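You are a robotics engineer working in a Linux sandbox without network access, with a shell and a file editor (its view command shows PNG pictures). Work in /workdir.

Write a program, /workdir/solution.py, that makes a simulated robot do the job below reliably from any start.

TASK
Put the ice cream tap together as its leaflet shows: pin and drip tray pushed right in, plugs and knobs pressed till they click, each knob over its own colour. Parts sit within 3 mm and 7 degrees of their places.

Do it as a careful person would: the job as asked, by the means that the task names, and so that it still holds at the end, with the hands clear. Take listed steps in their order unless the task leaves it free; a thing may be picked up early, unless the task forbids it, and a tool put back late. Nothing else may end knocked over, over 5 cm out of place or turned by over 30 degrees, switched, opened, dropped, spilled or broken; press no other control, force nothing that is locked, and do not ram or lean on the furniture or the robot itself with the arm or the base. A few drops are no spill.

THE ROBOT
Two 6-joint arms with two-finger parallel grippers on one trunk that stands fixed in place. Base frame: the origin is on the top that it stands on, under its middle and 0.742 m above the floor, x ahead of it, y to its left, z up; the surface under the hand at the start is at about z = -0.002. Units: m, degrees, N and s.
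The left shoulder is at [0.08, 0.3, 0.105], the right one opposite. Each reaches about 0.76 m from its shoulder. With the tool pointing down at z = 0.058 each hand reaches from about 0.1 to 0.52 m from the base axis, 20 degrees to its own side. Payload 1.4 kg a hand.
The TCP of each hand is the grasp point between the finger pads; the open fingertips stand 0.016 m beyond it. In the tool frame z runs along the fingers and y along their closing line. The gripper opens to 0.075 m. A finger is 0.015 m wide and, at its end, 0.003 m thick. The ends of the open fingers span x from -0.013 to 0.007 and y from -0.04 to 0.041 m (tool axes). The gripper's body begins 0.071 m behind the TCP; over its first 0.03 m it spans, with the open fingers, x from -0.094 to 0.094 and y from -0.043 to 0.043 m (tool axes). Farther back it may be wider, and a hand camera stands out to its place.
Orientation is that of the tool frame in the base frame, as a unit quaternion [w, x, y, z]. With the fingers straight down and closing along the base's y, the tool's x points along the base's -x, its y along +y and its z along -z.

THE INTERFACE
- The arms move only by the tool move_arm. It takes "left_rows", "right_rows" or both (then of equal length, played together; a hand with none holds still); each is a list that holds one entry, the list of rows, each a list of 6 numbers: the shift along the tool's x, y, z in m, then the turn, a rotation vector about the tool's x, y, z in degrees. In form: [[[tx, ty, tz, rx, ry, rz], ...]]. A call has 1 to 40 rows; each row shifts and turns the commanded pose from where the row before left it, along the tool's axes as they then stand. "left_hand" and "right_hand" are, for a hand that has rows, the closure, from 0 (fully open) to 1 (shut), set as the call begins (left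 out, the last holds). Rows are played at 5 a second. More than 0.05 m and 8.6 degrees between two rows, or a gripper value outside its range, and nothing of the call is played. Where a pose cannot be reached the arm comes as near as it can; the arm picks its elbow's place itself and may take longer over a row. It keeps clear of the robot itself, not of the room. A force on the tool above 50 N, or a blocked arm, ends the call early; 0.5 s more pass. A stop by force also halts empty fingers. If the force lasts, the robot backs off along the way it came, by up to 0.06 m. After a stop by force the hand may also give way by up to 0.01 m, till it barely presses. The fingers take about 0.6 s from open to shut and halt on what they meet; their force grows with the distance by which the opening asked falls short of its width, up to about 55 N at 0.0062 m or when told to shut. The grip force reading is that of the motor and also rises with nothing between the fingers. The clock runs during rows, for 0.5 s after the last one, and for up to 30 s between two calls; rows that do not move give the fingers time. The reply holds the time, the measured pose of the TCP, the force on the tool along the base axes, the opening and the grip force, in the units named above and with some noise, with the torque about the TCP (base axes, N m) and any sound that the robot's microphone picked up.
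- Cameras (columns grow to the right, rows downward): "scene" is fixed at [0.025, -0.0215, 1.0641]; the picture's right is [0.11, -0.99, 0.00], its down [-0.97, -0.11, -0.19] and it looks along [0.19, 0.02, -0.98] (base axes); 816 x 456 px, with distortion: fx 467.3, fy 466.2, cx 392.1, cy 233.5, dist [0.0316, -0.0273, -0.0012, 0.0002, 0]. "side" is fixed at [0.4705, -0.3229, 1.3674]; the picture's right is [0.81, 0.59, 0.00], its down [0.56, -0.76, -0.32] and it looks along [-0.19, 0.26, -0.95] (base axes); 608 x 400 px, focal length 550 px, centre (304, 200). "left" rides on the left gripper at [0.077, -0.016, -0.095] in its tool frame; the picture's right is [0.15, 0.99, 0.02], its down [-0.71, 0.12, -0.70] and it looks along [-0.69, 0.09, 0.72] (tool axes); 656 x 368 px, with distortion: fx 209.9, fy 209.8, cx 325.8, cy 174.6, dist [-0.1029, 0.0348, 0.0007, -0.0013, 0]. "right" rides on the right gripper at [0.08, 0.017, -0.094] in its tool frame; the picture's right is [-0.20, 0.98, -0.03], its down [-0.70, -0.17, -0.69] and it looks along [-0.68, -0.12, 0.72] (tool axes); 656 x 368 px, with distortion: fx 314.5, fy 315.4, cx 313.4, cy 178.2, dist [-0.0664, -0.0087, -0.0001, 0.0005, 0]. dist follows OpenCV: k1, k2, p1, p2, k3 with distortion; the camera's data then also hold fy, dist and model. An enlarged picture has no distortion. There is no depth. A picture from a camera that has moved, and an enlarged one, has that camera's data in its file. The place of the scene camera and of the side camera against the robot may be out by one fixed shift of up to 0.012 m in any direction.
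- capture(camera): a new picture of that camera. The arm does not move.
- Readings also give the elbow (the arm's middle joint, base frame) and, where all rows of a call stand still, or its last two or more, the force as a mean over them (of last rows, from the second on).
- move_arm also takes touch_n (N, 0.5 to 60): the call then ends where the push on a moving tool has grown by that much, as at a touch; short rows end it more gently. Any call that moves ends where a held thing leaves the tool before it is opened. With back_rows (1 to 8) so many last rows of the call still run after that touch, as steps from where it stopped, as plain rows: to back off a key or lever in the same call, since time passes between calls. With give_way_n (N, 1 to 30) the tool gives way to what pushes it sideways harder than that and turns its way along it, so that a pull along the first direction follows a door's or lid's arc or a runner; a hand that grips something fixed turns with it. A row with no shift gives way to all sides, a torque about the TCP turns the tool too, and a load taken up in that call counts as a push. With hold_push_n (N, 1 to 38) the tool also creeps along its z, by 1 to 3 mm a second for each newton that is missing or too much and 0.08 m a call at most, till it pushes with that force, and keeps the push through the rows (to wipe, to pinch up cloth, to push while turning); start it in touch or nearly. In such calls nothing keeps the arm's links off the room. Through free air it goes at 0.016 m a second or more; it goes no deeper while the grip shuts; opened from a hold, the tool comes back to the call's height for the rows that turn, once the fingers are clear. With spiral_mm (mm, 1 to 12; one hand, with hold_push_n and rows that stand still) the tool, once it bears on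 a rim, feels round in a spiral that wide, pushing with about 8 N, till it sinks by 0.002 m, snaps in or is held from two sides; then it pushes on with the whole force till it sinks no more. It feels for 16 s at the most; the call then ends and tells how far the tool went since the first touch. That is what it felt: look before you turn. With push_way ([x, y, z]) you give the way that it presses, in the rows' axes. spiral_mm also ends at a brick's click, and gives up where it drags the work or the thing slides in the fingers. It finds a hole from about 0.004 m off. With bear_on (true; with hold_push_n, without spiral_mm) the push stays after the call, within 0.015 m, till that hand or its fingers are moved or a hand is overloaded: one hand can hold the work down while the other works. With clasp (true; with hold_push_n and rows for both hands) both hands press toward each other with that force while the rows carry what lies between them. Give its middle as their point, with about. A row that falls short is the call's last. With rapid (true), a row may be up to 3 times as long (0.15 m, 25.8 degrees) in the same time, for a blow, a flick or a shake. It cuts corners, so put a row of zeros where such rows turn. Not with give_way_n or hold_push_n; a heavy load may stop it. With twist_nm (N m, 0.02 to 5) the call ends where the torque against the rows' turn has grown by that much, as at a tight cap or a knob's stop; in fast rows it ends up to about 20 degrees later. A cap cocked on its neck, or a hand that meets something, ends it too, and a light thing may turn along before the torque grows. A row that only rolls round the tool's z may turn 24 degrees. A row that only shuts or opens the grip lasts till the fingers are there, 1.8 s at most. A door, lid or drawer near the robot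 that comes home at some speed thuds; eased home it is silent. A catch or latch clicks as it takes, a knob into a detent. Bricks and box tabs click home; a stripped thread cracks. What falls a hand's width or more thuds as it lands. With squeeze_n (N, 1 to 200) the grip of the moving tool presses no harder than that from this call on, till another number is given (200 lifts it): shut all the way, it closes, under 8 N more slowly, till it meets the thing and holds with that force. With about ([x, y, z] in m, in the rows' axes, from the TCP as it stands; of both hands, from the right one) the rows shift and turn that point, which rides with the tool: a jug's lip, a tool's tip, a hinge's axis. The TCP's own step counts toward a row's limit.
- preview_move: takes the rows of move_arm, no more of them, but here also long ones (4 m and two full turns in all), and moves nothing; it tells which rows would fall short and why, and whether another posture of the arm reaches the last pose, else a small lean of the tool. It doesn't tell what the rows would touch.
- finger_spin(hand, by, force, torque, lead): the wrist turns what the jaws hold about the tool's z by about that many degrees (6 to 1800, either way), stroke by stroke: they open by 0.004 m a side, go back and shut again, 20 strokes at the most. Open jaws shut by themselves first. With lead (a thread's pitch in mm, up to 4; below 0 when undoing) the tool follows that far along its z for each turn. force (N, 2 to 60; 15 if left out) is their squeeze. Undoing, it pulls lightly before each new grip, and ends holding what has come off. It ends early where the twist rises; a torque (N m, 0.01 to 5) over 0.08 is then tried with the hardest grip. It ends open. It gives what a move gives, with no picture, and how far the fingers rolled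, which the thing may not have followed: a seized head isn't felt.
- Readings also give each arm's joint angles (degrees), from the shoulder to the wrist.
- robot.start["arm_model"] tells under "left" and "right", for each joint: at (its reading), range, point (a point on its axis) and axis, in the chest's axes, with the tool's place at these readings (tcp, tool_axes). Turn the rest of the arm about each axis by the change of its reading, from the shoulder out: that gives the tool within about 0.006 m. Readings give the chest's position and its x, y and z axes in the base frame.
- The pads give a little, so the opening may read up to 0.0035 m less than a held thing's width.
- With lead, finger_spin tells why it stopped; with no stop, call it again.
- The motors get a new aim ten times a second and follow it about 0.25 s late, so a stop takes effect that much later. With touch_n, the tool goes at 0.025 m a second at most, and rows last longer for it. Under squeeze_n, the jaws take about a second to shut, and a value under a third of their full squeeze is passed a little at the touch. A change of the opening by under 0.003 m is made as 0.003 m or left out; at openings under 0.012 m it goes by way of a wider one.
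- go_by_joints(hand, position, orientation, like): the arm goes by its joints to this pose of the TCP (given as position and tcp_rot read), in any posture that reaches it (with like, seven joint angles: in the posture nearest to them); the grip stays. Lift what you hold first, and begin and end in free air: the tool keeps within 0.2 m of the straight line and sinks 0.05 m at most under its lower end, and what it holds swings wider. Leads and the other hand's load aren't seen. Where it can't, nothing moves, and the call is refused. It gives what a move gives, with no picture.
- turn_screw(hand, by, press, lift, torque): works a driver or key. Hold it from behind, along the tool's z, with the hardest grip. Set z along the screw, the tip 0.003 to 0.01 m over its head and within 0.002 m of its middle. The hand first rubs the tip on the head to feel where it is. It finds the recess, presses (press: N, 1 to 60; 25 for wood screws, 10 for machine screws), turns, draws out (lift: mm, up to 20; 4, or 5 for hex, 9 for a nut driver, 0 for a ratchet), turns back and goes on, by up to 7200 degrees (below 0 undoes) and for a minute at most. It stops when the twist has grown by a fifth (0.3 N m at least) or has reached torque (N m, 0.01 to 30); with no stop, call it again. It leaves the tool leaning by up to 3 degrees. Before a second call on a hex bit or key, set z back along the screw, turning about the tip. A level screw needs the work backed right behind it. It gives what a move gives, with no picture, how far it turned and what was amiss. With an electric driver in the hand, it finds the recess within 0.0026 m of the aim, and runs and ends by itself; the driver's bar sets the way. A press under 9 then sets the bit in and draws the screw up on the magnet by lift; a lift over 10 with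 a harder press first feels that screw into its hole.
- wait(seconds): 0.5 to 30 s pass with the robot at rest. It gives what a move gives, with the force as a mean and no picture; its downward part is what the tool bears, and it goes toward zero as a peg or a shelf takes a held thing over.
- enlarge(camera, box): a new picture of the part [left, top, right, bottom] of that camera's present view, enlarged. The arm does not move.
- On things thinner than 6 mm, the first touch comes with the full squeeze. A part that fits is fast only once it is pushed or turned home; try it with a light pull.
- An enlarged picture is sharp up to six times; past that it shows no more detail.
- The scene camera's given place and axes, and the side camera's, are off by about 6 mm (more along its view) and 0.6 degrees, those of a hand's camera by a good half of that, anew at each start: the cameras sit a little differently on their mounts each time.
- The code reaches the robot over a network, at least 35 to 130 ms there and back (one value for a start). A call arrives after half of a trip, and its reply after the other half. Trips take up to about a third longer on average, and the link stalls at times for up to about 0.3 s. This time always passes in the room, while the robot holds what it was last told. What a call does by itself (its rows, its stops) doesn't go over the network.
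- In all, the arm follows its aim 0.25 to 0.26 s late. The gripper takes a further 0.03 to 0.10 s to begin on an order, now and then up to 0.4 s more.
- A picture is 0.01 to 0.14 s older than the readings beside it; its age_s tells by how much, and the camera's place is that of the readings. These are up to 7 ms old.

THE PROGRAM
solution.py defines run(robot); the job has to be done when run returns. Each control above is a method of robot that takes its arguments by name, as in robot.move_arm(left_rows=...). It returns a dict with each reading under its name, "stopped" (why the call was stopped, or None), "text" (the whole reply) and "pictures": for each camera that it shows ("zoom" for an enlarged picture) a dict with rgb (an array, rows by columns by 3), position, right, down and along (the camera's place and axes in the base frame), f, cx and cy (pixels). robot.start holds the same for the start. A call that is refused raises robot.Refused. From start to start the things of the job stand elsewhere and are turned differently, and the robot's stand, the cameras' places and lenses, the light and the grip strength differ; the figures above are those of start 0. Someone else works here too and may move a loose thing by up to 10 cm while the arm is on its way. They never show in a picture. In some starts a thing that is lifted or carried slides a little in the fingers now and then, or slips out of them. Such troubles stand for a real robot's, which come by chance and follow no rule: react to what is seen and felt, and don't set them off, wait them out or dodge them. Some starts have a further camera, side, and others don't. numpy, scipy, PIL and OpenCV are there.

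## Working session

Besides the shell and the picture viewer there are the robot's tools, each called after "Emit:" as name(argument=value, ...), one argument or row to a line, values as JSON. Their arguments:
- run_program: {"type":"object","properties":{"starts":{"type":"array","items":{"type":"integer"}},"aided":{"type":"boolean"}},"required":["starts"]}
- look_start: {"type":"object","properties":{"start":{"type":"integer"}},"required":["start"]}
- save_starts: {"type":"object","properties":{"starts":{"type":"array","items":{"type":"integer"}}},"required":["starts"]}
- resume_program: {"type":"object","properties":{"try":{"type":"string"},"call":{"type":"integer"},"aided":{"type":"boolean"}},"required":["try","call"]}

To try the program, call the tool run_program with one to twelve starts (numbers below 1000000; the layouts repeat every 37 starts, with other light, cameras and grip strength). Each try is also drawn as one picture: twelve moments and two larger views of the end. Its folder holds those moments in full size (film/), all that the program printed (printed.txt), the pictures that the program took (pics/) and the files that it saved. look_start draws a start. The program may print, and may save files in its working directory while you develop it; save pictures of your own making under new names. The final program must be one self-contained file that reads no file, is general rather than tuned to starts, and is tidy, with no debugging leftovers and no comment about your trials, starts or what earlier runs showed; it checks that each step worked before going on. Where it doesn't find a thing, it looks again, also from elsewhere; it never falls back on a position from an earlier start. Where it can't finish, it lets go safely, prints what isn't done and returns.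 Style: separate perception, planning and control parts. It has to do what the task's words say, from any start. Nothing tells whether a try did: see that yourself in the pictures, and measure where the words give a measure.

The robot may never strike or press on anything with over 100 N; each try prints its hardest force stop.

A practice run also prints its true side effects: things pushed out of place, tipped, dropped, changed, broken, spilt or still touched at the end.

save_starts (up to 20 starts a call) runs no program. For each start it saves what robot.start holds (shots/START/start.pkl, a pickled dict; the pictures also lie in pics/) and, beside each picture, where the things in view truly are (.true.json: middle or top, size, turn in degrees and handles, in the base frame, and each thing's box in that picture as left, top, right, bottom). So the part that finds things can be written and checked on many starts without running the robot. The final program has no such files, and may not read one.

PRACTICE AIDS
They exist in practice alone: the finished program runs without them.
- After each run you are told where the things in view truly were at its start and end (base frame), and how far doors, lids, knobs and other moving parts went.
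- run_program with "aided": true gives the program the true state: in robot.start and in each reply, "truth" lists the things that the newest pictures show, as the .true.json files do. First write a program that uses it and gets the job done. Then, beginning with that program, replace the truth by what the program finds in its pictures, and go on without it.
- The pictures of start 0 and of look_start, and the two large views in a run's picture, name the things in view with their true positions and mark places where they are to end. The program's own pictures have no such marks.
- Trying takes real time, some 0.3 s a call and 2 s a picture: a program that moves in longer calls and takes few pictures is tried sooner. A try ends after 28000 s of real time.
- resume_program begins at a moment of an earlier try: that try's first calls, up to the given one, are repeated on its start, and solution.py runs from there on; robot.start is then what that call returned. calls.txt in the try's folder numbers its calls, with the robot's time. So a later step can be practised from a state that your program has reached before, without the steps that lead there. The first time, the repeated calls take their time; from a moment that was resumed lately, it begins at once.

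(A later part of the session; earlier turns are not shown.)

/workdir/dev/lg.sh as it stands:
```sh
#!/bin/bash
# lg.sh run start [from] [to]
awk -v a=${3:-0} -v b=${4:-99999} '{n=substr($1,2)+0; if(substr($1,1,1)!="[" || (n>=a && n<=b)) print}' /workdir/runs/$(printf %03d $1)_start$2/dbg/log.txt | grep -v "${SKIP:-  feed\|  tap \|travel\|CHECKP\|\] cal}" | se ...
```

View /workdir/tmp/m.png

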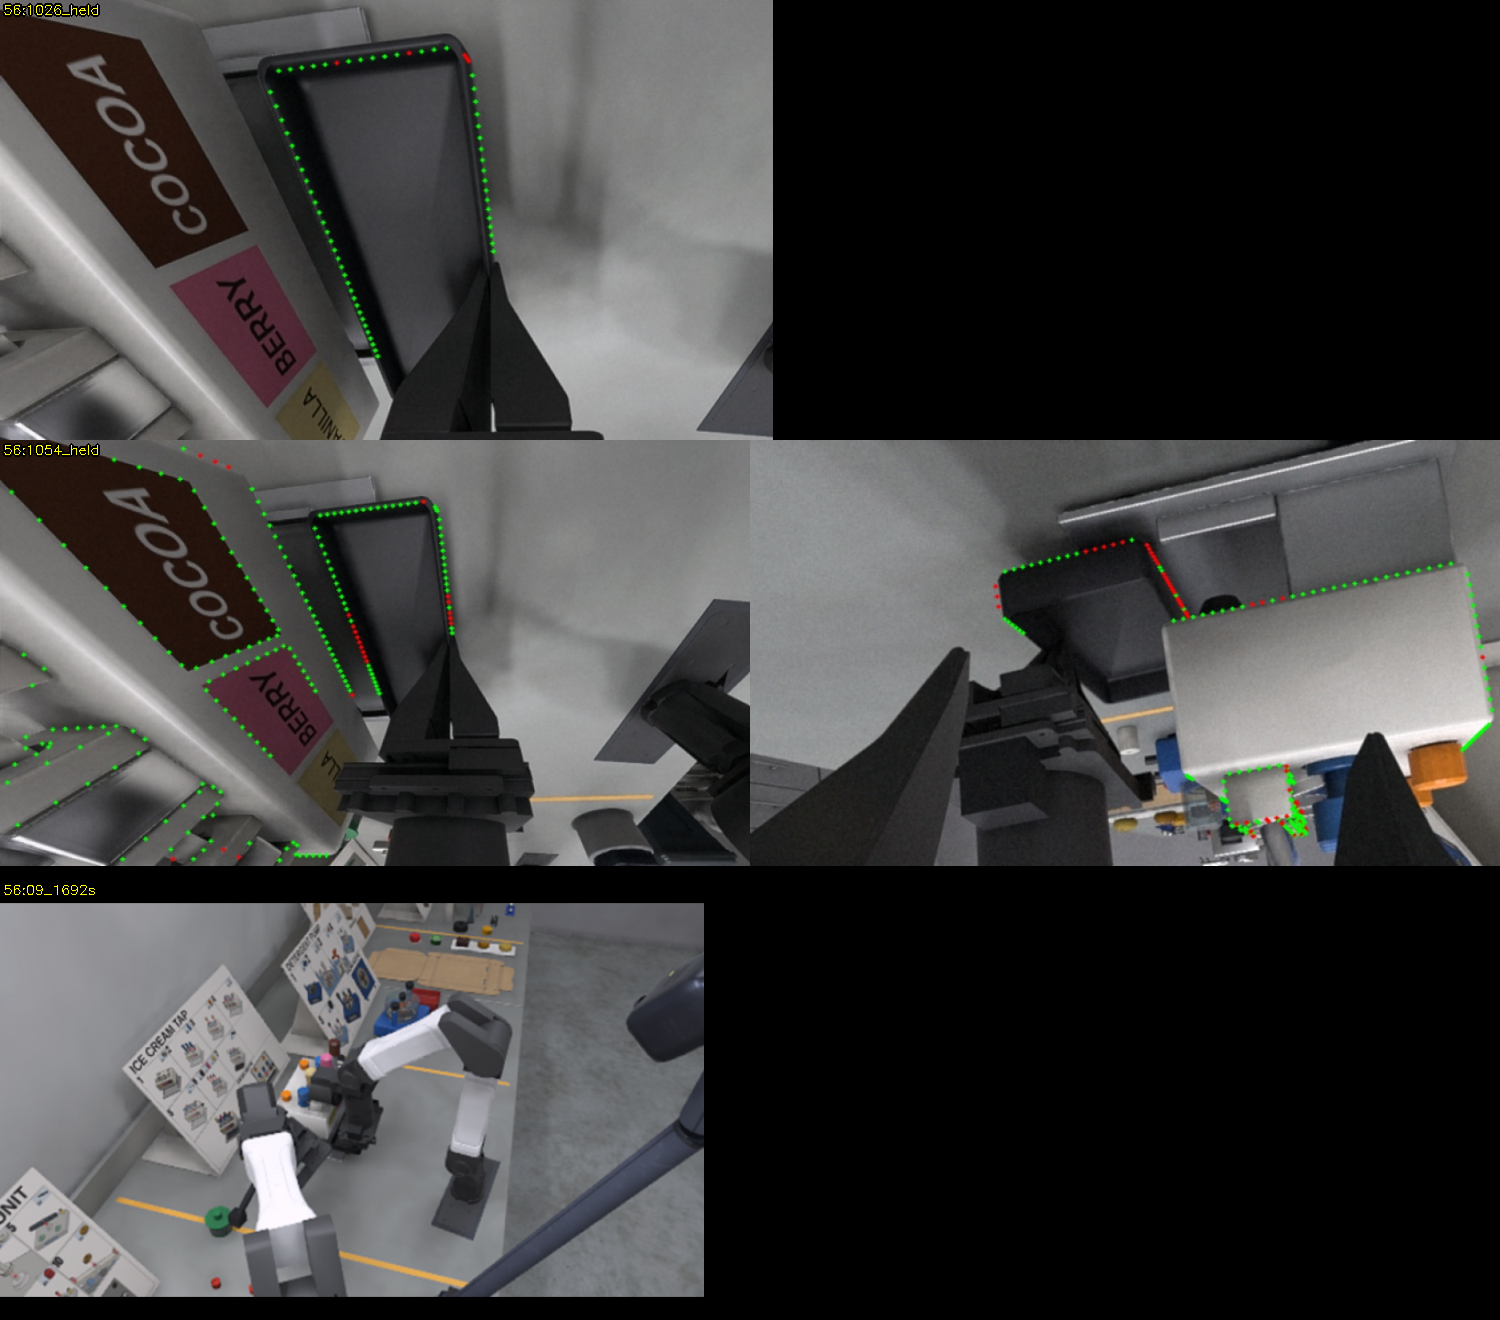

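```bash
cd /workdir && W=130 SKIP='  tap \|settled\|feed\|travel\|CHECK' dev/lg.sh 23 18 975 1006 | tail -16; echo; W=130 SKIP='  tap \|settled\|feed\|travel\|CHECK' dev/lg.sh 23 43 1040 1135 | tail -32; sed -n 1,112p src/b_shapes.py
```

```text
[980 1437s] held 0.64 165 [-2.5 0.1 2.3 0.3 9.9 0.2] [-13. -15. 210. 156. 35. -21. -38.]
[980 1437s] offset [61.628 14.293 8.21 ]
[987 1450s] held 0.56 148 [3. -0.5 1. -0.3 -0.9 -0.4] [126. 124. 137. 143. 136. 72. -24.]
[987 1450s] offset [66.184 6.303 0.753]
[995 1458s] held 0.58 147 [17.2 -0.1 -3.7 0.1 0.2 -0. ] [132. 140. 142. 155. 30. 121. -33.]
[995 1458s] offset [55.015 18.193 0.312]
[1003 1474s] held 0.59 171 [-16.9 0.1 3.2 -0.1 0.1 0.2] [134. 134. 176. 187. 186. 61. 87.]
[1003 1474s] offset [65.676 18.328 0.416]
[1004 1477s] SETBACK the drip tray keeps slipping in the fingers

[1040 1646s] press 27.142857142857146 [1.7 -0.2 25. ] [-5.2 -5.5 -18.9] [-0.2 2.2 -0.1]
[1041 1648s] !! move_arm {'heard': 'snap'}
[1041 1648s] press 32.57142857142857 [1.7 0.9 33.4] [-4.8 -4.6 -20.4] [-0.2 1.7 -0.2]
[1046 1653s] seated 0.65 81 [-0.414 0.79 0.377]
[1046 1653s] transfer drip tray [-43. 0. 8.] right 0.8 lean 0 None
[1050 1660s] recognise drip tray 0.77 1.0 [0.197 -0.158 0.005] (0.72, ([1.8, -1.5, 1.5, -0.3, 0.6, -179.9]))
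[1056 1668s] picked drip tray miss 0.7 width 2.0
[1059 1671s] held 0.73 67 [0.7 0. 0.1 -0. 0.1 0.5] [106. 116.]
[1065 1681s] held 0.64 145 [1. 0.2 1.6 -0.4 -1.4 -0.5] [186. 187.]
[1065 1681s] offset [65.192 6.597 1.591]
[1075 1691s] held 0.62 141 [-2.1 -0.3 -0.2 0.2 -0.7 -0. ] [117. 133. 171. 50. -135. 1. -86.]
[1075 1691s] offset [53.096 2.588 0.729]
[1086 1707s] held 0.62 141 [-0.2 0.1 -0. -0. -0.1 -0. ] [169. 170.]
[1086 1707s] offset [46.674 1.757 0.943]
[1090 1710s] held 0.68 137 [0.4 -0.3 0.1 0. 0.1 0.1] [199. 197.]
[1090 1710s] offset [58.184 2.68 0.775]
[1099 1718s] held 0.63 139 [-0.5 0.3 0. -0.1 -0.2 -0.2] [171. 177.]
[1099 1718s] offset [54.237 2.663 0.422]
[1110 1737s] held 0.57 123 [0.3 0. -0.2 0.2 0.1 0.1] [113. 126. 108. 15. 21. 12. -2.]
[1110 1737s] offset [37.189 6.708 1.532]
[1116 1743s] held 0.64 139 [0.2 -0.1 0.2 -0. -0. -0. ] [183. 183.]
[1116 1743s] offset [57.73 5.712 1.364]
[1123 1749s] held 0.66 135 [-0.4 0.3 0. -0. -0. -0.1] [181. 186.]
[1123 1749s] offset [55.138 1.745 0.285]
[1135 1769s] held 0.64 135 [0.2 0.1 -0. 0. 0. -0. ] [173. 176.]
[1135 1769s] offset [46.554 2.067 0.841]
from a_geometry import *

# ======================================================================================
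# Shapes. They are drawn in millimetres. `edges` gives points on the edges that an eye may
# see, the edges' directions, the way out of the shape there, and a code for each point.
# ======================================================================================

HIDDEN, OUTLINE, CREASE = 0, 1, 2


def spaced(start, end, step):
    count = max(1, round(abs(end - start) / step))
    return start + (end - start) * (np.arange(count) + 0.5) / count


def ring(angles):
    return np.stack([np.cos(angles), np.sin(angles), 0 * angles], -1)


def join_edges(pieces):
    rows = [[np.broadcast_to(v, p[0].shape) for v in p[:3]] + [np.broadcast_to(p[3], len(p[0]))]
            for p in pieces]
    return [np.concatenate(column) for column in zip(*rows)]


def skin_of(shapes):
    """Points on all edges of these shapes."""
    return np.concatenate([shape.edges(np.array([900.0, 700, 30]), 5)[0] for shape in shapes])


class Shape:
    """A solid shape also has `entry`, which tells how far along each ray it begins."""
    colour, solid = None, True


class Convex(Shape):
    """What lies behind a set of planes."""

    def __init__(self, normals, offsets, colour):
        self.normals, self.offsets, self.colour = np.array(normals, float), np.array(offsets, float), colour

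    def entry(self, eye, rays):
        slope = rays @ self.normals.T
        slope = np.where(np.abs(slope) < 1e-9, 1e-9, slope)
        reach = (self.offsets - self.normals @ eye) / slope
        first = np.where(slope < 0, reach, -np.inf).max(1)
        last = np.where(slope > 0, reach, np.inf).min(1)
        return np.where((first < last) & (last > 0), first, np.inf)


class Box(Convex):
    def __init__(self, low, high, colour, rounding=0.0, creases=True):
        self.low, self.high = np.array(low, float), np.array(high, float)
        self.rounding, self.creases = rounding, creases
        inset = 0.3 * rounding + 0.05
        super().__init__(np.vstack([-np.eye(3), np.eye(3)]), np.r_[-self.low, self.high] - inset, colour)

    def edges(self, eye, step):
        pieces, axes = [], np.eye(3)
        low, high = self.low + self.rounding, self.high - self.rounding
        for k, side_a, side_b in itertools.product(range(3), (-1, 1), (-1, 1)):
            a, b = side_a * axes[(k + 1) % 3], side_b * axes[(k + 2) % 3]
            core = np.where(a + b > 0, high, low) * (1 - axes[k])
            to_a, to_b = (eye - core) @ a - self.rounding, (eye - core) @ b - self.rounding
            if to_a * to_b < 0:
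                out, code = unit(a * abs(to_b) + b * abs(to_a)), OUTLINE
            else:
                out, code = unit(a + b), CREASE if to_a > 0 and self.creases else HIDDEN
            along = spaced(low[k], high[k], step)[:, None] * axes[k]
            pieces.append((core + self.rounding * out + along, axes[k], out, code))
        return join_edges(pieces)


class Prism(Convex):
    """The body between two polygons whose corners match and whose sides are parallel."""

    def __init__(self, first, second, colour, ends=(True, True)):
        self.corners, self.ends = np.array([first, second], float), ends
        a, b = self.corners
        normals = unit(np.vstack([np.cross(np.roll(a, -1, 0) - a, b - a)]
                                 + [np.cross(c[1] - c[0], c[2] - c[1]) for c in self.corners]))
        anchors = np.vstack([a, a[0], b[0]])
        normals *= np.sign(((anchors - self.corners.mean((0, 1))) * normals).sum(1))[:, None]
        super().__init__(normals, (anchors * normals).sum(1) - 0.05, colour)

    def edges(self, eye, step):
        (a, b), count = self.corners, self.corners.shape[1]
        facing = self.normals @ eye > self.offsets
        lines = [(a[i], b[i], (i - 1) % count, i) for i in range(count)]
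        lines += [(c[i], c[(i + 1) % count], i, count + k)
                  for k, c in enumerate(self.corners) if self.ends[k] for i in range(count)]
        return join_edges([(p + spaced(0, 1, step / norm(q - p))[:, None] * (q - p), unit(q - p),
                            unit(self.normals[i] + self.normals[j]), OUTLINE if facing[i] != facing[j] else HIDDEN)
                           for p, q, i, j in lines])


class Round(Shape):
    """A body of revolution about z, from its profile of (height, radius), bottom to top."""

    def __init__(self, profile, colour, creases=False):
        self.profile, self.colour, self.creases = np.array(profile, float), colour, creases

    def edges(self, eye, step):
        outline = np.vstack([[self.profile[0, 0], 0], self.profile, [self.profile[-1, 0], 0]])
        runs = unit(np.diff(outline, axis=0))
        pieces = []
        for i, (z, radius) in enumerate(self.profile):
            radial = ring(spaced(0, 2 * math.pi, step / max(radius, 1)))
            points = radial * radius + z * EZ
            below, above = (radial * run[0] - run[1] * EZ for run in runs[i:i + 2])
            seen = ((below * (eye - points)).sum(1) > 0) * 1 + ((above * (eye - points)).sum(1) > 0)
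            convex = runs[i, 1] * runs[i + 1, 0] - runs[i, 0] * runs[i + 1, 1] > 0
```

```bash
cd /workdir && sed -n 1,232p src/d_fit.py
```

```text
from b_shapes import *

# ======================================================================================
# Perception: pictures, colours, and fitting shapes to the edges in pictures
# ======================================================================================

# For each colour: its hue and the leeway of that (degrees), its least and greatest strength.
TINTS = {'blue': (236, 20, 0.35, 9), 'orange': (63, 10, 0.7, 9), 'berry': (5, 14, 0.32, 1.0),
         'vanilla': (76, 12, 0.2, 0.55), 'cocoa': (40, 14, 0.22, 0.72)}


def tint_of(rgb):
    """Two numbers for a colour that do not depend on its brightness: red to green, yellow to blue."""
    logs = np.log(np.maximum(rgb, 0) + 8.0)
    return np.stack([logs[..., 0] - logs[..., 1], (logs[..., 0] + logs[..., 1]) / 2 - logs[..., 2]], -1)


def ramp(value, start, end):
    return np.clip((value - start) / (end - start), 0, 1)


def likeness(rgb, colour):
    """From 0 to 1: how much these colours look like the named one."""
    hue, leeway, least, most = TINTS[colour]
    tint = tint_of(rgb)
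    strength = np.linalg.norm(tint, axis=-1)
    off = np.abs(wrap(np.arctan2(tint[..., 1], tint[..., 0]) - hue * DEG)) / DEG
    return ramp(off, 1.8 * leeway, leeway) * ramp(strength, 0.45 * least, least) * ramp(strength, 1.25 * most, most)


def sample(image, pixels):
    flat = np.asarray(pixels, np.float32).reshape(-1, 2)
    padded = np.resize(flat, (math.ceil(max(len(flat), 1) / 512), 512, 2))
    values = cv2.remap(image, padded, None, cv2.INTER_LINEAR, borderMode=cv2.BORDER_REPLICATE)
    return values.reshape((-1,) + image.shape[2:])[:len(flat)].reshape(np.shape(pixels)[:-1] + image.shape[2:])


class Node:
    """Something rigid whose pose is sought. The columns of `spread` are the twists, along its own
    axes, by which the pose may be off (one standard deviation each)."""

    def __init__(self, frame, spread=None, shapes=(), scale=1.0, scale_spread=0.0, parent=None, traced=True):
        self.start, self.start_scale = frame, scale
        self.shapes, self.parent, self.traced = shapes, parent, traced
        spread = np.zeros((6, 0)) if spread is None or not len(spread) else np.asarray(spread, float)
        spread = np.diag(spread)[:, spread > 0] if spread.ndim == 1 else spread
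        self.spread = np.vstack([spread, np.zeros(spread.shape[1])])
        if scale_spread:
            self.spread = np.column_stack([self.spread, np.eye(7)[6] * scale_spread])
        self.state = np.zeros(self.spread.shape[1])
        self.covariance = self.spread @ self.spread.T
        self.support, self.evidence, self.points, self.shaded = 0.0, 0.0, 0, False

    @property
    def local(self):
        return self.start @ small_motion(self.spread @ self.state)

    @property
    def frame(self):
        return self.local if self.parent is None else self.parent.frame @ self.local

    @property
    def scale(self):
        return self.start_scale * (1 + self.spread[6] @ self.state)

    def lineage(self):
        return [self] + (self.parent.lineage() if self.parent else [])

    def pull(self, points, gradients, own):
        """How readings with these gradients at these points change with the state."""
        frame = self.frame
        offsets, gradients = (points - frame[:3, 3]) @ frame[:3, :3], gradients @ frame[:3, :3]
        growth = (offsets * gradients).sum(1, keepdims=True) * own
        return np.hstack([gradients, np.cross(offsets, gradients), growth]) @ self.spread


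class View:
    """A picture without distortion, with the colour cast taken out."""

    def __init__(self, picture, white, camera):
        self.rgb = np.asarray(picture['rgb'], np.float32) / np.asarray(white, np.float32)
        self.focal, self.centre = float(picture['f']), np.array([picture['cx'], picture['cy']]) - 0.5
        self.size = np.array(self.rgb.shape[1::-1])
        self.camera, self.gripper = camera, []

    def project(self, points):
        local = apply(inverse(self.camera.frame), points)
        return local[..., :2] / np.maximum(local[..., 2:], 1e-3) * self.focal + self.centre

    def rays(self, pixels):
        flat = (np.asarray(pixels, float) - self.centre) / self.focal
        return unit(np.concatenate([flat, np.ones(flat.shape[:-1] + (1,))], -1)) @ self.camera.frame[:3, :3].T

    def on_level(self, pixels, height):
        eye, rays = self.camera.frame[:3, 3], self.rays(pixels)
        return eye + rays * (height - eye[2]) / np.minimum(rays[..., 2:], -1e-3)

    def shows(self, pixels, border=3):
        return ((pixels > border) & (pixels < self.size - 1 - border)).all(-1)


@functools.lru_cache(maxsize=64)
def ball_around(shapes):
    points = skin_of(shapes)
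    centre = (points.min(0) + points.max(0)) / 2
    return centre, np.linalg.norm(points - centre, axis=1).max() + 4


def first_hit(nodes, eye, rays):
    """The multiple of each ray at which it first meets a shape."""
    nearest = np.full(len(rays), np.inf)
    for node in nodes:
        back, size = inverse(node.frame), node.scale * MM
        own_eye, own_rays = apply(back, eye) / size, rays @ back[:3, :3].T / size
        centre, radius = ball_around(tuple(node.shapes))
        near = np.flatnonzero((np.cross(unit(own_rays), centre - own_eye) ** 2).sum(1) < radius ** 2)
        if len(near):
            own_rays = own_rays[near]
            nearest[near] = np.min([nearest[near]] + [s.entry(own_eye, own_rays) for s in node.shapes if s.solid], 0)
    return nearest


class Trace:
    """The edges of one node as one view should show them, and the steps of colour found near them."""

    def __init__(self, view, node, nodes, reach, spacing=7):
        self.view, self.node = view, node
        frame, size, eye = node.frame, node.scale * MM, view.camera.frame[:3, 3]
        own_eye = apply(inverse(frame), eye) / size
        self.step = float(np.clip(spacing * norm(own_eye) / view.focal, 1.0, 4.0))
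        self.own_eye = own_eye
        self.solid = np.array([isinstance(shape, (Round, Prism)) and shape.colour is not None for shape in node.shapes])
        found = [shape.edges(own_eye, self.step) for shape in node.shapes]
        owner = np.concatenate([np.full(len(edges[0]), i) for i, edges in enumerate(found)])
        points, along, out, code = (np.concatenate(column) for column in zip(*found))
        world = apply(frame, points * size)
        keep = np.flatnonzero((code != HIDDEN) & view.shows(view.project(world), 4))
        rays = world[keep] - eye
        sunk = np.array([6.0 if isinstance(shape, Mouth) else 1.0 for shape in node.shapes])[owner[keep]]
        keep = keep[first_hit(nodes + view.gripper, eye, rays) > 1 - sunk * MM / np.linalg.norm(rays, axis=1)]
        self.index, self.points, self.owner, self.code = keep, points[keep], owner[keep], code[keep]
        world = world[keep]
        self.pixels = view.project(world)
        self.tangent = unit(view.project(world + 1e-4 * along[keep] @ frame[:3, :3].T) - self.pixels)
        normal = self.tangent[:, ::-1] * [1, -1]
        outward = view.project(world + 1e-4 * out[keep] @ frame[:3, :3].T) - self.pixels
        self.normal = normal * np.where((normal * outward).sum(1) < 0, -1, 1)[:, None]
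        beside = first_hit([node], eye, view.rays(self.pixels + 2.5 * self.normal))
        self.code = np.where(np.isfinite(beside) & self.solid[self.owner], CREASE, self.code)
        self.per_metre = view.focal / np.maximum((world - eye) @ view.camera.frame[:3, 2], 0.02)
        self.fit = np.zeros(len(keep))
        if len(keep) and reach:
            self.search(int(np.clip(reach * np.median(self.per_metre), 4, 70)))

    def search(self, reach, kept=4):
        steps = np.arange(-reach - 4, reach + 5)
        line = self.pixels[:, None] + steps[:, None] * self.normal[:, None]
        colours = np.mean([sample(self.view.rgb, line + k * self.tangent[:, None]) for k in (-2, -1, 0, 1, 2)], 0)
        shade = colours[:, 4:-4].mean(2) + 30
        slope = np.linalg.norm(colours[:, 2:] - colours[:, :-2], axis=2)[:, 2:-2]
        before, middle, after = slope[:, :-2], slope[:, 1:-1], slope[:, 2:]
        inside = (colours[:, :-8] + colours[:, 1:-7] + colours[:, 2:-6]) / 3
        outside = (colours[:, 8:] + colours[:, 7:-1] + colours[:, 6:-2]) / 3
        contrast = middle / shade
        merit = ((middle >= before) & (middle > after)) * ramp(contrast, 0.02, 0.05) * contrast / (contrast + 0.06)
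        merit *= self.view.shows(line[:, 4:-4], 2)
        for i in np.unique(self.owner):
            rows = (self.owner == i) & (self.code == OUTLINE)
            merit[rows] *= self.plausible(self.node.shapes[i].colour, inside[rows], outside[rows])
            if isinstance(self.node.shapes[i], Stripe):
                merit[self.owner == i] = ramp(tint_of(colours[self.owner == i, 4:-4])[..., 0], 0.05, 0.3)
        offset = steps[4:-4] + np.clip(0.5 * (after - before) / (2 * middle - before - after + 1e-6), -0.5, 0.5)
        best = np.argsort(-merit * np.exp(-0.5 * (offset / reach) ** 2), axis=1)[:, :kept]
        self.offsets, self.merits = np.take_along_axis(offset, best, 1), np.take_along_axis(merit, best, 1)

    def plausible(self, colour, inside, outside):
        if colour in TINTS:
            in_shade = 0.6 * self.node.shaded * ramp(inside.mean(-1) / (outside.mean(-1) + 5), 0.45, 0.25)
            return np.maximum(ramp(likeness(inside, colour) - 0.8 * likeness(outside, colour), 0.1, 0.6), in_shade)
        if colour == 'black':
            return ramp((inside.mean(-1) + 5) / (outside.mean(-1) + 5) - 0.15 * self.node.shaded, 0.9, 0.55)
        if colour == 'shade':
            return 1.0 * (inside.mean(-1) < outside.mean(-1))
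        return 1.0

    def measure(self, width):
        """Points, gradients, misses in pixels and weights, with steps trusted within `width` (m)."""
        camera = self.view.camera.frame
        world = apply(self.node.frame, self.points * self.node.scale * MM)
        pixels = self.view.project(world)
        misses = self.offsets - ((pixels - self.pixels) * self.normal).sum(1, keepdims=True)
        width = np.maximum(width * self.per_metre, 0.8)
        trust = self.merits / (1 + (misses / width[:, None]) ** 2 / 2) ** 2
        best = trust.argmax(1)[:, None]
        miss, self.fit = np.take_along_axis(misses, best, 1)[:, 0], np.take_along_axis(trust, best, 1)[:, 0]
        depthwise = -((pixels - self.view.centre) * self.normal).sum(1) / self.view.focal
        gradients = np.column_stack([self.normal, depthwise]) @ camera[:3, :3].T * self.per_metre[:, None]
        return world, gradients, miss, self.fit * np.where(self.code == CREASE, 0.25, 1) / (2.5 * width) ** 2


def fit(views, nodes, reach, fine=0.25 * MM):
    """Moves nodes and cameras, each within its spread, till the shapes' edges lie on edges in the
    pictures. `reach` is how far off they may be at first. Sets each node's support, the share of its
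    outline that was found, and its evidence, the length of edge (mm) found beyond what chance gives."""
    free = []
    for node in list(nodes) + [view.camera for view in views]:
        free += [n for n in node.lineage() if len(n.state) and n not in free]
    ends = np.cumsum([0] + [len(n.state) for n in free])
    span = {node: slice(a, b) for node, a, b in zip(free, ends, ends[1:])}
    width, traces, normal = max(reach / 2, fine), [], np.eye(ends[-1])
    for _ in range(2 + max(0, round(math.log(width / fine, 2.5)))):
        traces = [Trace(view, node, nodes, 3 * width) for view in views for node in nodes if node.traced]
        traces = [trace for trace in traces if len(trace.points)]
        for share in (1.0, 1.0, 0.7, 0.5):
            normal, target = np.eye(ends[-1]), -np.concatenate([n.state for n in free] + [[]])
            for trace in traces:
                world, gradients, miss, weight = trace.measure(max(width * share, fine))
                rows = np.zeros((len(miss), ends[-1]))
                for sign, chain in ((1, trace.node.lineage()), (-1, trace.view.camera.lineage())):
                    for node in chain:
                        if node in span:
                            rows[:, span[node]] += sign * node.pull(world, gradients, node is trace.node and sign > 0)
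                normal += (rows.T * weight) @ rows
                target += (rows.T * weight) @ miss
            change = np.linalg.solve(normal, target)
            for node in free:
                node.state = node.state + change[span[node]]
        width = max(width / 2.5, fine)
    covariance = np.linalg.inv(normal)
    for node in free:
        node.covariance = node.spread @ covariance[span[node], span[node]] @ node.spread.T
    for node in nodes:
```

```bash
cd /workdir && wc -l src/*.py && cat src/b_shapes.py
```

```text
   213 src/a_geometry.py
   191 src/b_shapes.py
   130 src/c_models.py
   303 src/d_fit.py
   240 src/e_calibration.py
   266 src/f_table.py
   338 src/g_world.py
   446 src/h_planning.py
   179 src/i_control.py
   536 src/j_job.py
  2842 total
from a_geometry import *

# ======================================================================================
# Shapes. They are drawn in millimetres. `edges` gives points on the edges that an eye may
# see, the edges' directions, the way out of the shape there, and a code for each point.
# ======================================================================================

HIDDEN, OUTLINE, CREASE = 0, 1, 2


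def spaced(start, end, step):
    count = max(1, round(abs(end - start) / step))
    return start + (end - start) * (np.arange(count) + 0.5) / count


def ring(angles):
    return np.stack([np.cos(angles), np.sin(angles), 0 * angles], -1)


def join_edges(pieces):
    rows = [[np.broadcast_to(v, p[0].shape) for v in p[:3]] + [np.broadcast_to(p[3], len(p[0]))]
            for p in pieces]
    return [np.concatenate(column) for column in zip(*rows)]


def skin_of(shapes):
    """Points on all edges of these shapes."""
    return np.concatenate([shape.edges(np.array([900.0, 700, 30]), 5)[0] for shape in shapes])


class Shape:
    """A solid shape also has `entry`, which tells how far along each ray it begins."""
    colour, solid = None, True


class Convex(Shape):
    """What lies behind a set of planes."""

    def __init__(self, normals, offsets, colour):
        self.normals, self.offsets, self.colour = np.array(normals, float), np.array(offsets, float), colour

    def entry(self, eye, rays):
        slope = rays @ self.normals.T
        slope = np.where(np.abs(slope) < 1e-9, 1e-9, slope)
        reach = (self.offsets - self.normals @ eye) / slope
        first = np.where(slope < 0, reach, -np.inf).max(1)
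        last = np.where(slope > 0, reach, np.inf).min(1)
        return np.where((first < last) & (last > 0), first, np.inf)


class Box(Convex):
    def __init__(self, low, high, colour, rounding=0.0, creases=True):
        self.low, self.high = np.array(low, float), np.array(high, float)
        self.rounding, self.creases = rounding, creases
        inset = 0.3 * rounding + 0.05
        super().__init__(np.vstack([-np.eye(3), np.eye(3)]), np.r_[-self.low, self.high] - inset, colour)

    def edges(self, eye, step):
        pieces, axes = [], np.eye(3)
        low, high = self.low + self.rounding, self.high - self.rounding
        for k, side_a, side_b in itertools.product(range(3), (-1, 1), (-1, 1)):
            a, b = side_a * axes[(k + 1) % 3], side_b * axes[(k + 2) % 3]
            core = np.where(a + b > 0, high, low) * (1 - axes[k])
            to_a, to_b = (eye - core) @ a - self.rounding, (eye - core) @ b - self.rounding
            if to_a * to_b < 0:
                out, code = unit(a * abs(to_b) + b * abs(to_a)), OUTLINE
            else:
                out, code = unit(a + b), CREASE if to_a > 0 and self.creases else HIDDEN
            along = spaced(low[k], high[k], step)[:, None] * axes[k]
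            pieces.append((core + self.rounding * out + along, axes[k], out, code))
        return join_edges(pieces)


class Prism(Convex):
    """The body between two polygons whose corners match and whose sides are parallel."""

    def __init__(self, first, second, colour, ends=(True, True)):
        self.corners, self.ends = np.array([first, second], float), ends
        a, b = self.corners
        normals = unit(np.vstack([np.cross(np.roll(a, -1, 0) - a, b - a)]
                                 + [np.cross(c[1] - c[0], c[2] - c[1]) for c in self.corners]))
        anchors = np.vstack([a, a[0], b[0]])
        normals *= np.sign(((anchors - self.corners.mean((0, 1))) * normals).sum(1))[:, None]
        super().__init__(normals, (anchors * normals).sum(1) - 0.05, colour)

    def edges(self, eye, step):
        (a, b), count = self.corners, self.corners.shape[1]
        facing = self.normals @ eye > self.offsets
        lines = [(a[i], b[i], (i - 1) % count, i) for i in range(count)]
        lines += [(c[i], c[(i + 1) % count], i, count + k)
                  for k, c in enumerate(self.corners) if self.ends[k] for i in range(count)]
        return join_edges([(p + spaced(0, 1, step / norm(q - p))[:, None] * (q - p), unit(q - p),
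                            unit(self.normals[i] + self.normals[j]), OUTLINE if facing[i] != facing[j] else HIDDEN)
                           for p, q, i, j in lines])


class Round(Shape):
    """A body of revolution about z, from its profile of (height, radius), bottom to top."""

    def __init__(self, profile, colour, creases=False):
        self.profile, self.colour, self.creases = np.array(profile, float), colour, creases

    def edges(self, eye, step):
        outline = np.vstack([[self.profile[0, 0], 0], self.profile, [self.profile[-1, 0], 0]])
        runs = unit(np.diff(outline, axis=0))
        pieces = []
        for i, (z, radius) in enumerate(self.profile):
            radial = ring(spaced(0, 2 * math.pi, step / max(radius, 1)))
            points = radial * radius + z * EZ
            below, above = (radial * run[0] - run[1] * EZ for run in runs[i:i + 2])
            seen = ((below * (eye - points)).sum(1) > 0) * 1 + ((above * (eye - points)).sum(1) > 0)
            convex = runs[i, 1] * runs[i + 1, 0] - runs[i, 0] * runs[i + 1, 1] > 0
            code = np.where(convex & (seen == 1), OUTLINE,
                            np.where(convex & (seen == 2) & self.creases, CREASE, HIDDEN))
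            pieces.append((points, np.cross(EZ, radial), unit(below + above), code))
        for (z0, r0), (z1, r1), run in zip(self.profile, self.profile[1:], runs[1:]):
            if z1 - z0 < 1.6:
                continue
            cosine = (r0 + run[1] / run[0] * (eye[2] - z0)) / (math.hypot(eye[0], eye[1]) + 1e-9)
            share = spaced(0, 1, step / (z1 - z0))[:, None]
            for side in (-1, 1):
                radial = level(heading(eye) + side * math.acos(np.clip(cosine, -1, 1)))
                points = radial * (r0 + share * (r1 - r0)) + EZ * (z0 + share * (z1 - z0))
                pieces.append((points, radial * run[1] + run[0] * EZ, radial * run[0] - run[1] * EZ,
                               OUTLINE if abs(cosine) < 1 else HIDDEN))
        return join_edges(pieces)

    def entry(self, eye, rays):
        low, high = self.profile[:-1], self.profile[1:]
        solid = high[:, 0] - low[:, 0] > 0.3
        (z0, r0), (z1, r1) = (low[solid] + [0.05, -0.1]).T, (high[solid] - [0.05, 0.1]).T
        flare = (r1 - r0) / (z1 - z0)
        drop = np.where(np.abs(rays[:, 2:]) < 1e-9, 1e-9, rays[:, 2:])
        at_eye = r0 + flare * (eye[2] - z0)
        a = (rays[:, :2] ** 2).sum(1, keepdims=True) - (flare * drop) ** 2 + 1e-12
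        b = (rays[:, :2] @ eye[:2])[:, None] - at_eye * flare * drop
        c = eye[:2] @ eye[:2] - at_eye ** 2
        square = b * b - a * c
        found = []
        for side, cap in ((-1, z0), (1, z1)):
            wall = (-b + side * np.sqrt(np.maximum(square, 0))) / a
            height = eye[2] + wall * drop
            found.append(np.where((square > 0) & (height > z0) & (height < z1) & (wall > 0), wall, np.inf))
            end = (cap - eye[2]) / drop
            found.append(np.where((a * end ** 2 + 2 * b * end + c < 0) & (end > 0), end, np.inf))
        return np.min(found, axis=(0, 2))


class Mouth(Shape):
    """The rim of a hole, with or without a chamfer."""
    solid = False

    def __init__(self, centre, axis, radius, colour, chamfer=0.0, depth=0.0):
        self.centre, self.axis = np.array(centre, float), np.array(axis, float)
        self.radius, self.colour, self.chamfer, self.depth = radius, colour, chamfer, depth

    def edges(self, eye, step):
        across = np.roll(self.axis, 1)
        radial = ring(spaced(0, 2 * math.pi, 0.6 * step / self.radius)) @ [across, np.cross(self.axis, across), self.axis]
        inner = self.centre + radial * self.radius - self.axis * self.depth
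        lip = self.centre + radial * (self.radius + self.chamfer)
        open_view = ((self.axis * self.chamfer - radial * self.depth) * (eye - lip)).sum(1) >= 0
        code = OUTLINE if unit(eye - self.centre) @ self.axis > 0.25 else HIDDEN
        return join_edges([(np.where(open_view[:, None], inner, lip), np.cross(self.axis, radial), radial, code)])


class Stripe(Shape):
    """A thin red ring round a body of revolution."""
    solid = False

    def __init__(self, height, radius):
        self.height, self.radius = height, radius

    def edges(self, eye, step):
        radial = ring(spaced(0, 2 * math.pi, step / self.radius))
        points = radial * self.radius + EZ * self.height
        return join_edges([(points, np.cross(EZ, radial), EZ, np.where(radial @ unit(eye * [1, 1, 0]) > 0.3, CREASE, HIDDEN))])


class Patch(Shape):
    """A printed rectangle, from its middle and its two half sides."""
    solid = False

    def __init__(self, centre, half_a, half_b, colour):
        self.centre, self.halves, self.colour = np.array(centre, float), np.array([half_a, half_b], float), colour

    def edges(self, eye, step):
        code = OUTLINE if unit(eye - self.centre) @ unit(np.cross(*self.halves)) > 0.2 else HIDDEN
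        return join_edges([(self.centre + side * out + spaced(-1, 1, step / norm(along))[:, None] * along,
                            unit(along), unit(side * out), code)
                           for along, out in (self.halves, self.halves[::-1]) for side in (-1, 1)])
```

```bash
cd /workdir && cat src/c_models.py
```

```text
from b_shapes import *

# ======================================================================================
# The tap, its parts and the gripper, in millimetres at their usual size.
# The tap's frame: origin on the table under the middle bore, x to the back, y to the left.
# ======================================================================================

TOP, FRONT, PLATE = 114.6, -60.0, 8.0
ROWS = (55.0, 0.0, -55.0)
PLUG_X, HINGE_X, HINGE_Z = 40.0, -33.0, 9.8
LUG_INNER, LUG_OUTER, SHOULDER = 10.75, 19.65, 54.6
HOLES = np.array([(0, y, 13.25) for y in ROWS] + [(PLUG_X, y, 8.25) for y in ROWS[::2]])
BASE = corners((-92, -99.6, 0), (61.5, 99.6, PLATE))
STAND = [Box(BASE[0], BASE[-1], None, 1.2), Box((-7.3, -81, PLATE - 0.3), (56, 81, 53), None, 0.5)]
STAND += [Box((-55.8, y - 2.3, PLATE - 0.3), (-8, y + 2.3, 17.7), None, 0.8) for y in (-84.7, 84.7)]
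FLAVOURS = ('vanilla', 'berry', 'cocoa')


def label(y, colour):
    return Patch((FRONT - 0.2, y, TOP - 24.5), (0, 0, 15), (0, 25, 0), colour)


def tap_shapes(flavours=(None,) * 3):
    shapes = [Box((FRONT, -90, TOP - 62.9), (58, 90, TOP), None, 3.4, creases=False)]
    shapes += [Mouth((x, y, TOP), EZ, radius, 'black', 1.55, 1.7) for x, y, radius in HOLES]
    for y, flavour in zip(ROWS, flavours):
        shapes.append(label(y, flavour))
        for right, left in ((y - LUG_OUTER, y - LUG_INNER), (y + LUG_INNER, y + LUG_OUTER)):
            shapes.append(Box((-46, right, TOP - 0.25), (-20, left, TOP + 20.8), None, 0.8))
            shapes.append(Mouth((HINGE_X, right, TOP + HINGE_Z), -EY, 5, None))
    return shapes


def finger_shapes(side):
    """One finger; y counts from its pad. Each cut is z, the greatest and least x, the inner and outer y."""
    cuts = [(16, 7, -5.9, 0.02, 2.74), (12, 7.1, -9.55, 0.07, 3.38), (-12.15, 7.29, -29.2, 0.74, 7.74),
            (-42, 8.27, -61.6, 3.73, 19.5)]
    faces = [[(a, side * near, z), (a, side * far, z), (b, side * far, z), (b, side * near, z)]
             for z, a, b, near, far in cuts]
    return [Prism(faces[k], faces[k + 1], 'black', (k == 0, False)) for k in range(3)]


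def octagon(radius, z):
    return ring((np.arange(8) + 0.5) * math.pi / 4) * radius + EZ * z


FINGERS = {side: finger_shapes(side) for side in (-1, 1)}
PALM = [Box((-100, -72, -95), (10, 72, -42), None)]
WRIST = [Box((-85, -40, -260), (-5, 40, -95), None), Box((-5, -38, -140), (105, 38, -85), None)]


class Kind:
    """A kind of part. `middle` is the height of its bulk; `fold` is how often it looks the same in one
    turn about its z; `rests` are the turns (degrees about x, then y) in which it can lie on the table;
    `grips` are the points at which to pinch it, and `width` is its width there."""

    def __init__(self, name, shapes, middle, fold, rests, grips, width):
        self.name, self.shapes, self.fold = name, shapes, fold
        self.grips, self.width = np.array(grips, float), width
        self.colour = next((shape.colour for shape in shapes if shape.colour not in (None, 'shade')), None)
        self.skin = skin_of(shapes)
        outlines = np.concatenate([shape.edges(900 * level(k * math.pi / 3), 4)[0] for shape in shapes for k in range(3)])
        self.cover = outlines[np.unique(np.floor(outlines / 11), axis=0, return_index=True)[1]]
        self.middle = middle * EZ
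        self.radius = float(np.linalg.norm(self.skin - self.middle, axis=1).max())
        self.rests = [rot_about(1, y * DEG) @ rot_about(0, x * DEG) for x, y in rests]
        self.turns = spin(np.arange(fold) * 2 * math.pi / fold)

    def resting(self, rest, place, yaw, scale):
        """Its pose when it lies with its middle over a place on the table."""
        turn = rot_about(2, yaw) @ self.rests[rest]
        lift = -((self.skin - self.middle) @ self.rests[rest][2]).min()
        return pose(turn, place + (EZ * lift - turn @ self.middle) * scale * MM)

    def twin(self, scale):
        """The change of its pose that is hardest to see: a round part's ends swapped, any other turned half round."""
        return pose(rot_about(0, math.pi), EZ * self.skin[:, 2].max() * scale * MM) if self.fold == ROUND else spin(math.pi)

    def yaws(self, rest, step):
        """The turns on the table in which it looks different."""
        upright = abs(self.rests[rest][2, 2]) > 0.9
        return spaced(0, 2 * math.pi / (self.fold if upright else 1), step)


ROUND = 24
VALVE = Kind('valve', [Round([(0, 10.9), (1.8, 12.9), (56.4, 12.9), (56.4, 5.9), (69, 5.9), (69, 12.9), (84.9, 12.9),
                              (86.2, 11.6)], 'blue'), Stripe(10.4, 12.9), Stripe(40.4, 12.9)],
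             43, ROUND, [(0, 0), (0, 90)], [(0, 0, 76)], 26)
PLUG = Kind('plug', [Round([(0, 7), (1, 7.9), (22.3, 7.9), (22.3, 10.8), (37.5, 10.8), (38.5, 9.8)], 'orange')],
            21, ROUND, [(0, 83), (0, 0), (0, 180)], [(0, 0, 30.5)], 21.6)
KNOBS = {flavour: Kind(flavour + ' knob', [Round([(0, 12.1), (0.4, 12.5), (30, 12.5), (34, 8.5)], flavour, True),
                                           Mouth((0, 0, 0), -EZ, 5.7, None)],
                       17, ROUND, [(0, 90), (0, 0), (0, 180)], [(0, 0, 17)], 25)
         for flavour in FLAVOURS}
LEVER = Kind('lever', [Box((-12, -10, 0), (12, 10, 20), None, 1), Box((11, -5.7, 6.4), (26.5, 5.7, 13), None, 1),
                       Round([(20, 6), (SHOULDER, 6), (SHOULDER, 4.3), (62.5, 4.4), (64, 3.2)], None, True),
                       Mouth((0, 10, 10), EY, 3.35, 'shade'), Mouth((0, -10, 10), -EY, 3.35, 'shade', 1.6, 1.6)],
             12, 1, [(0, 0), (90, 0), (-90, 0), (0, -90)], [(0, 0, 42)], 12)
LEVER_BERTH = [Round([(25, 10), (68, 10)], None)]
PIN = Kind('pin', [Round([(0, 1.6), (6, 3), (149.5, 3)], None), Prism(octagon(9.9, 149.5), octagon(9.9, 174), 'black')],
           162, 8, [(0, 87.5)], [(0, 0, 162), (0, 0, 166)], 18.3)
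TRAY = Kind('drip tray', [Box((-34, -80.3, 0), (34, 80.3, 20.5), 'black', 3.5, creases=False)],
            10, 2, [(0, 0)], [(-32.5, y, 14) for y in (0, -25, 25)], 3.2)
STOCK = {TRAY: 1, VALVE: 3, PLUG: 2, **dict.fromkeys(KNOBS.values(), 1), PIN: 1, LEVER: 3}


class Seat:
    """A part's place in the tap, and the way into it. Counted back from home, the part first meets the
    tap at `entry`, stays in by itself from `caught` on, and is let go at `release`. `lead` is its end
    that goes in first; `tail` is where it is pushed. It is carried in `lift` above what it will lie on."""

    def __init__(self, kind, place, way, entry, caught, release, lead, tail, axes=None, clicks=False, lift=0.0):
        self.kind, self.place, self.way, self.axes, self.clicks = kind, np.array(place, float), way, axes, clicks
        self.entry, self.caught, self.release, self.lift = entry, caught, release, lift
        self.lead, self.tail = np.array(lead, float), np.array(tail, float)
        across = EX if way[1] else EY
        self.sideways = np.array([across, np.cross(way, across) * (kind.fold > 2)])
        self.part, self.done, self.clicked = None, False, False


def leaflet_steps(flavours):
    """The seats, step by step as the leaflet shows them."""
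    return [[Seat(VALVE, (0, y, TOP - 52), -EZ, 52, 40, 0, (0, 0, 0), (0, 0, 86)) for y in ROWS],
            [Seat(PLUG, (PLUG_X, y, TOP - 22.3), -EZ, 22.3, 17, 7.5, (0, 0, 0), (0, 0, 38.5), clicks=True)
             for y in ROWS[::2]],
            [Seat(LEVER, (HINGE_X, y, TOP), EX, 25, 2.5, 0, (20, 0, 10), (-12, 0, 12), lift=0.7) for y in ROWS],
            [Seat(PIN, (HINGE_X, 73.3, TOP + HINGE_Z), EY, 149.5, 12, 7, (0, 0, 0), (0, 0, 174), rot_about(0, math.pi / 2))],
            [Seat(KNOBS[flavour], (HINGE_X, y, TOP + 56.2), -EZ, 8, 4.5, 2, (0, 0, 0), (0, 0, 34), clicks=True)
             for y, flavour in zip(ROWS, flavours)],
            [Seat(TRAY, (-43, 0, PLATE), EX, 50, 46, 42, (34, 0, 10), (-34, 0, 11), lift=2.0)]]
```

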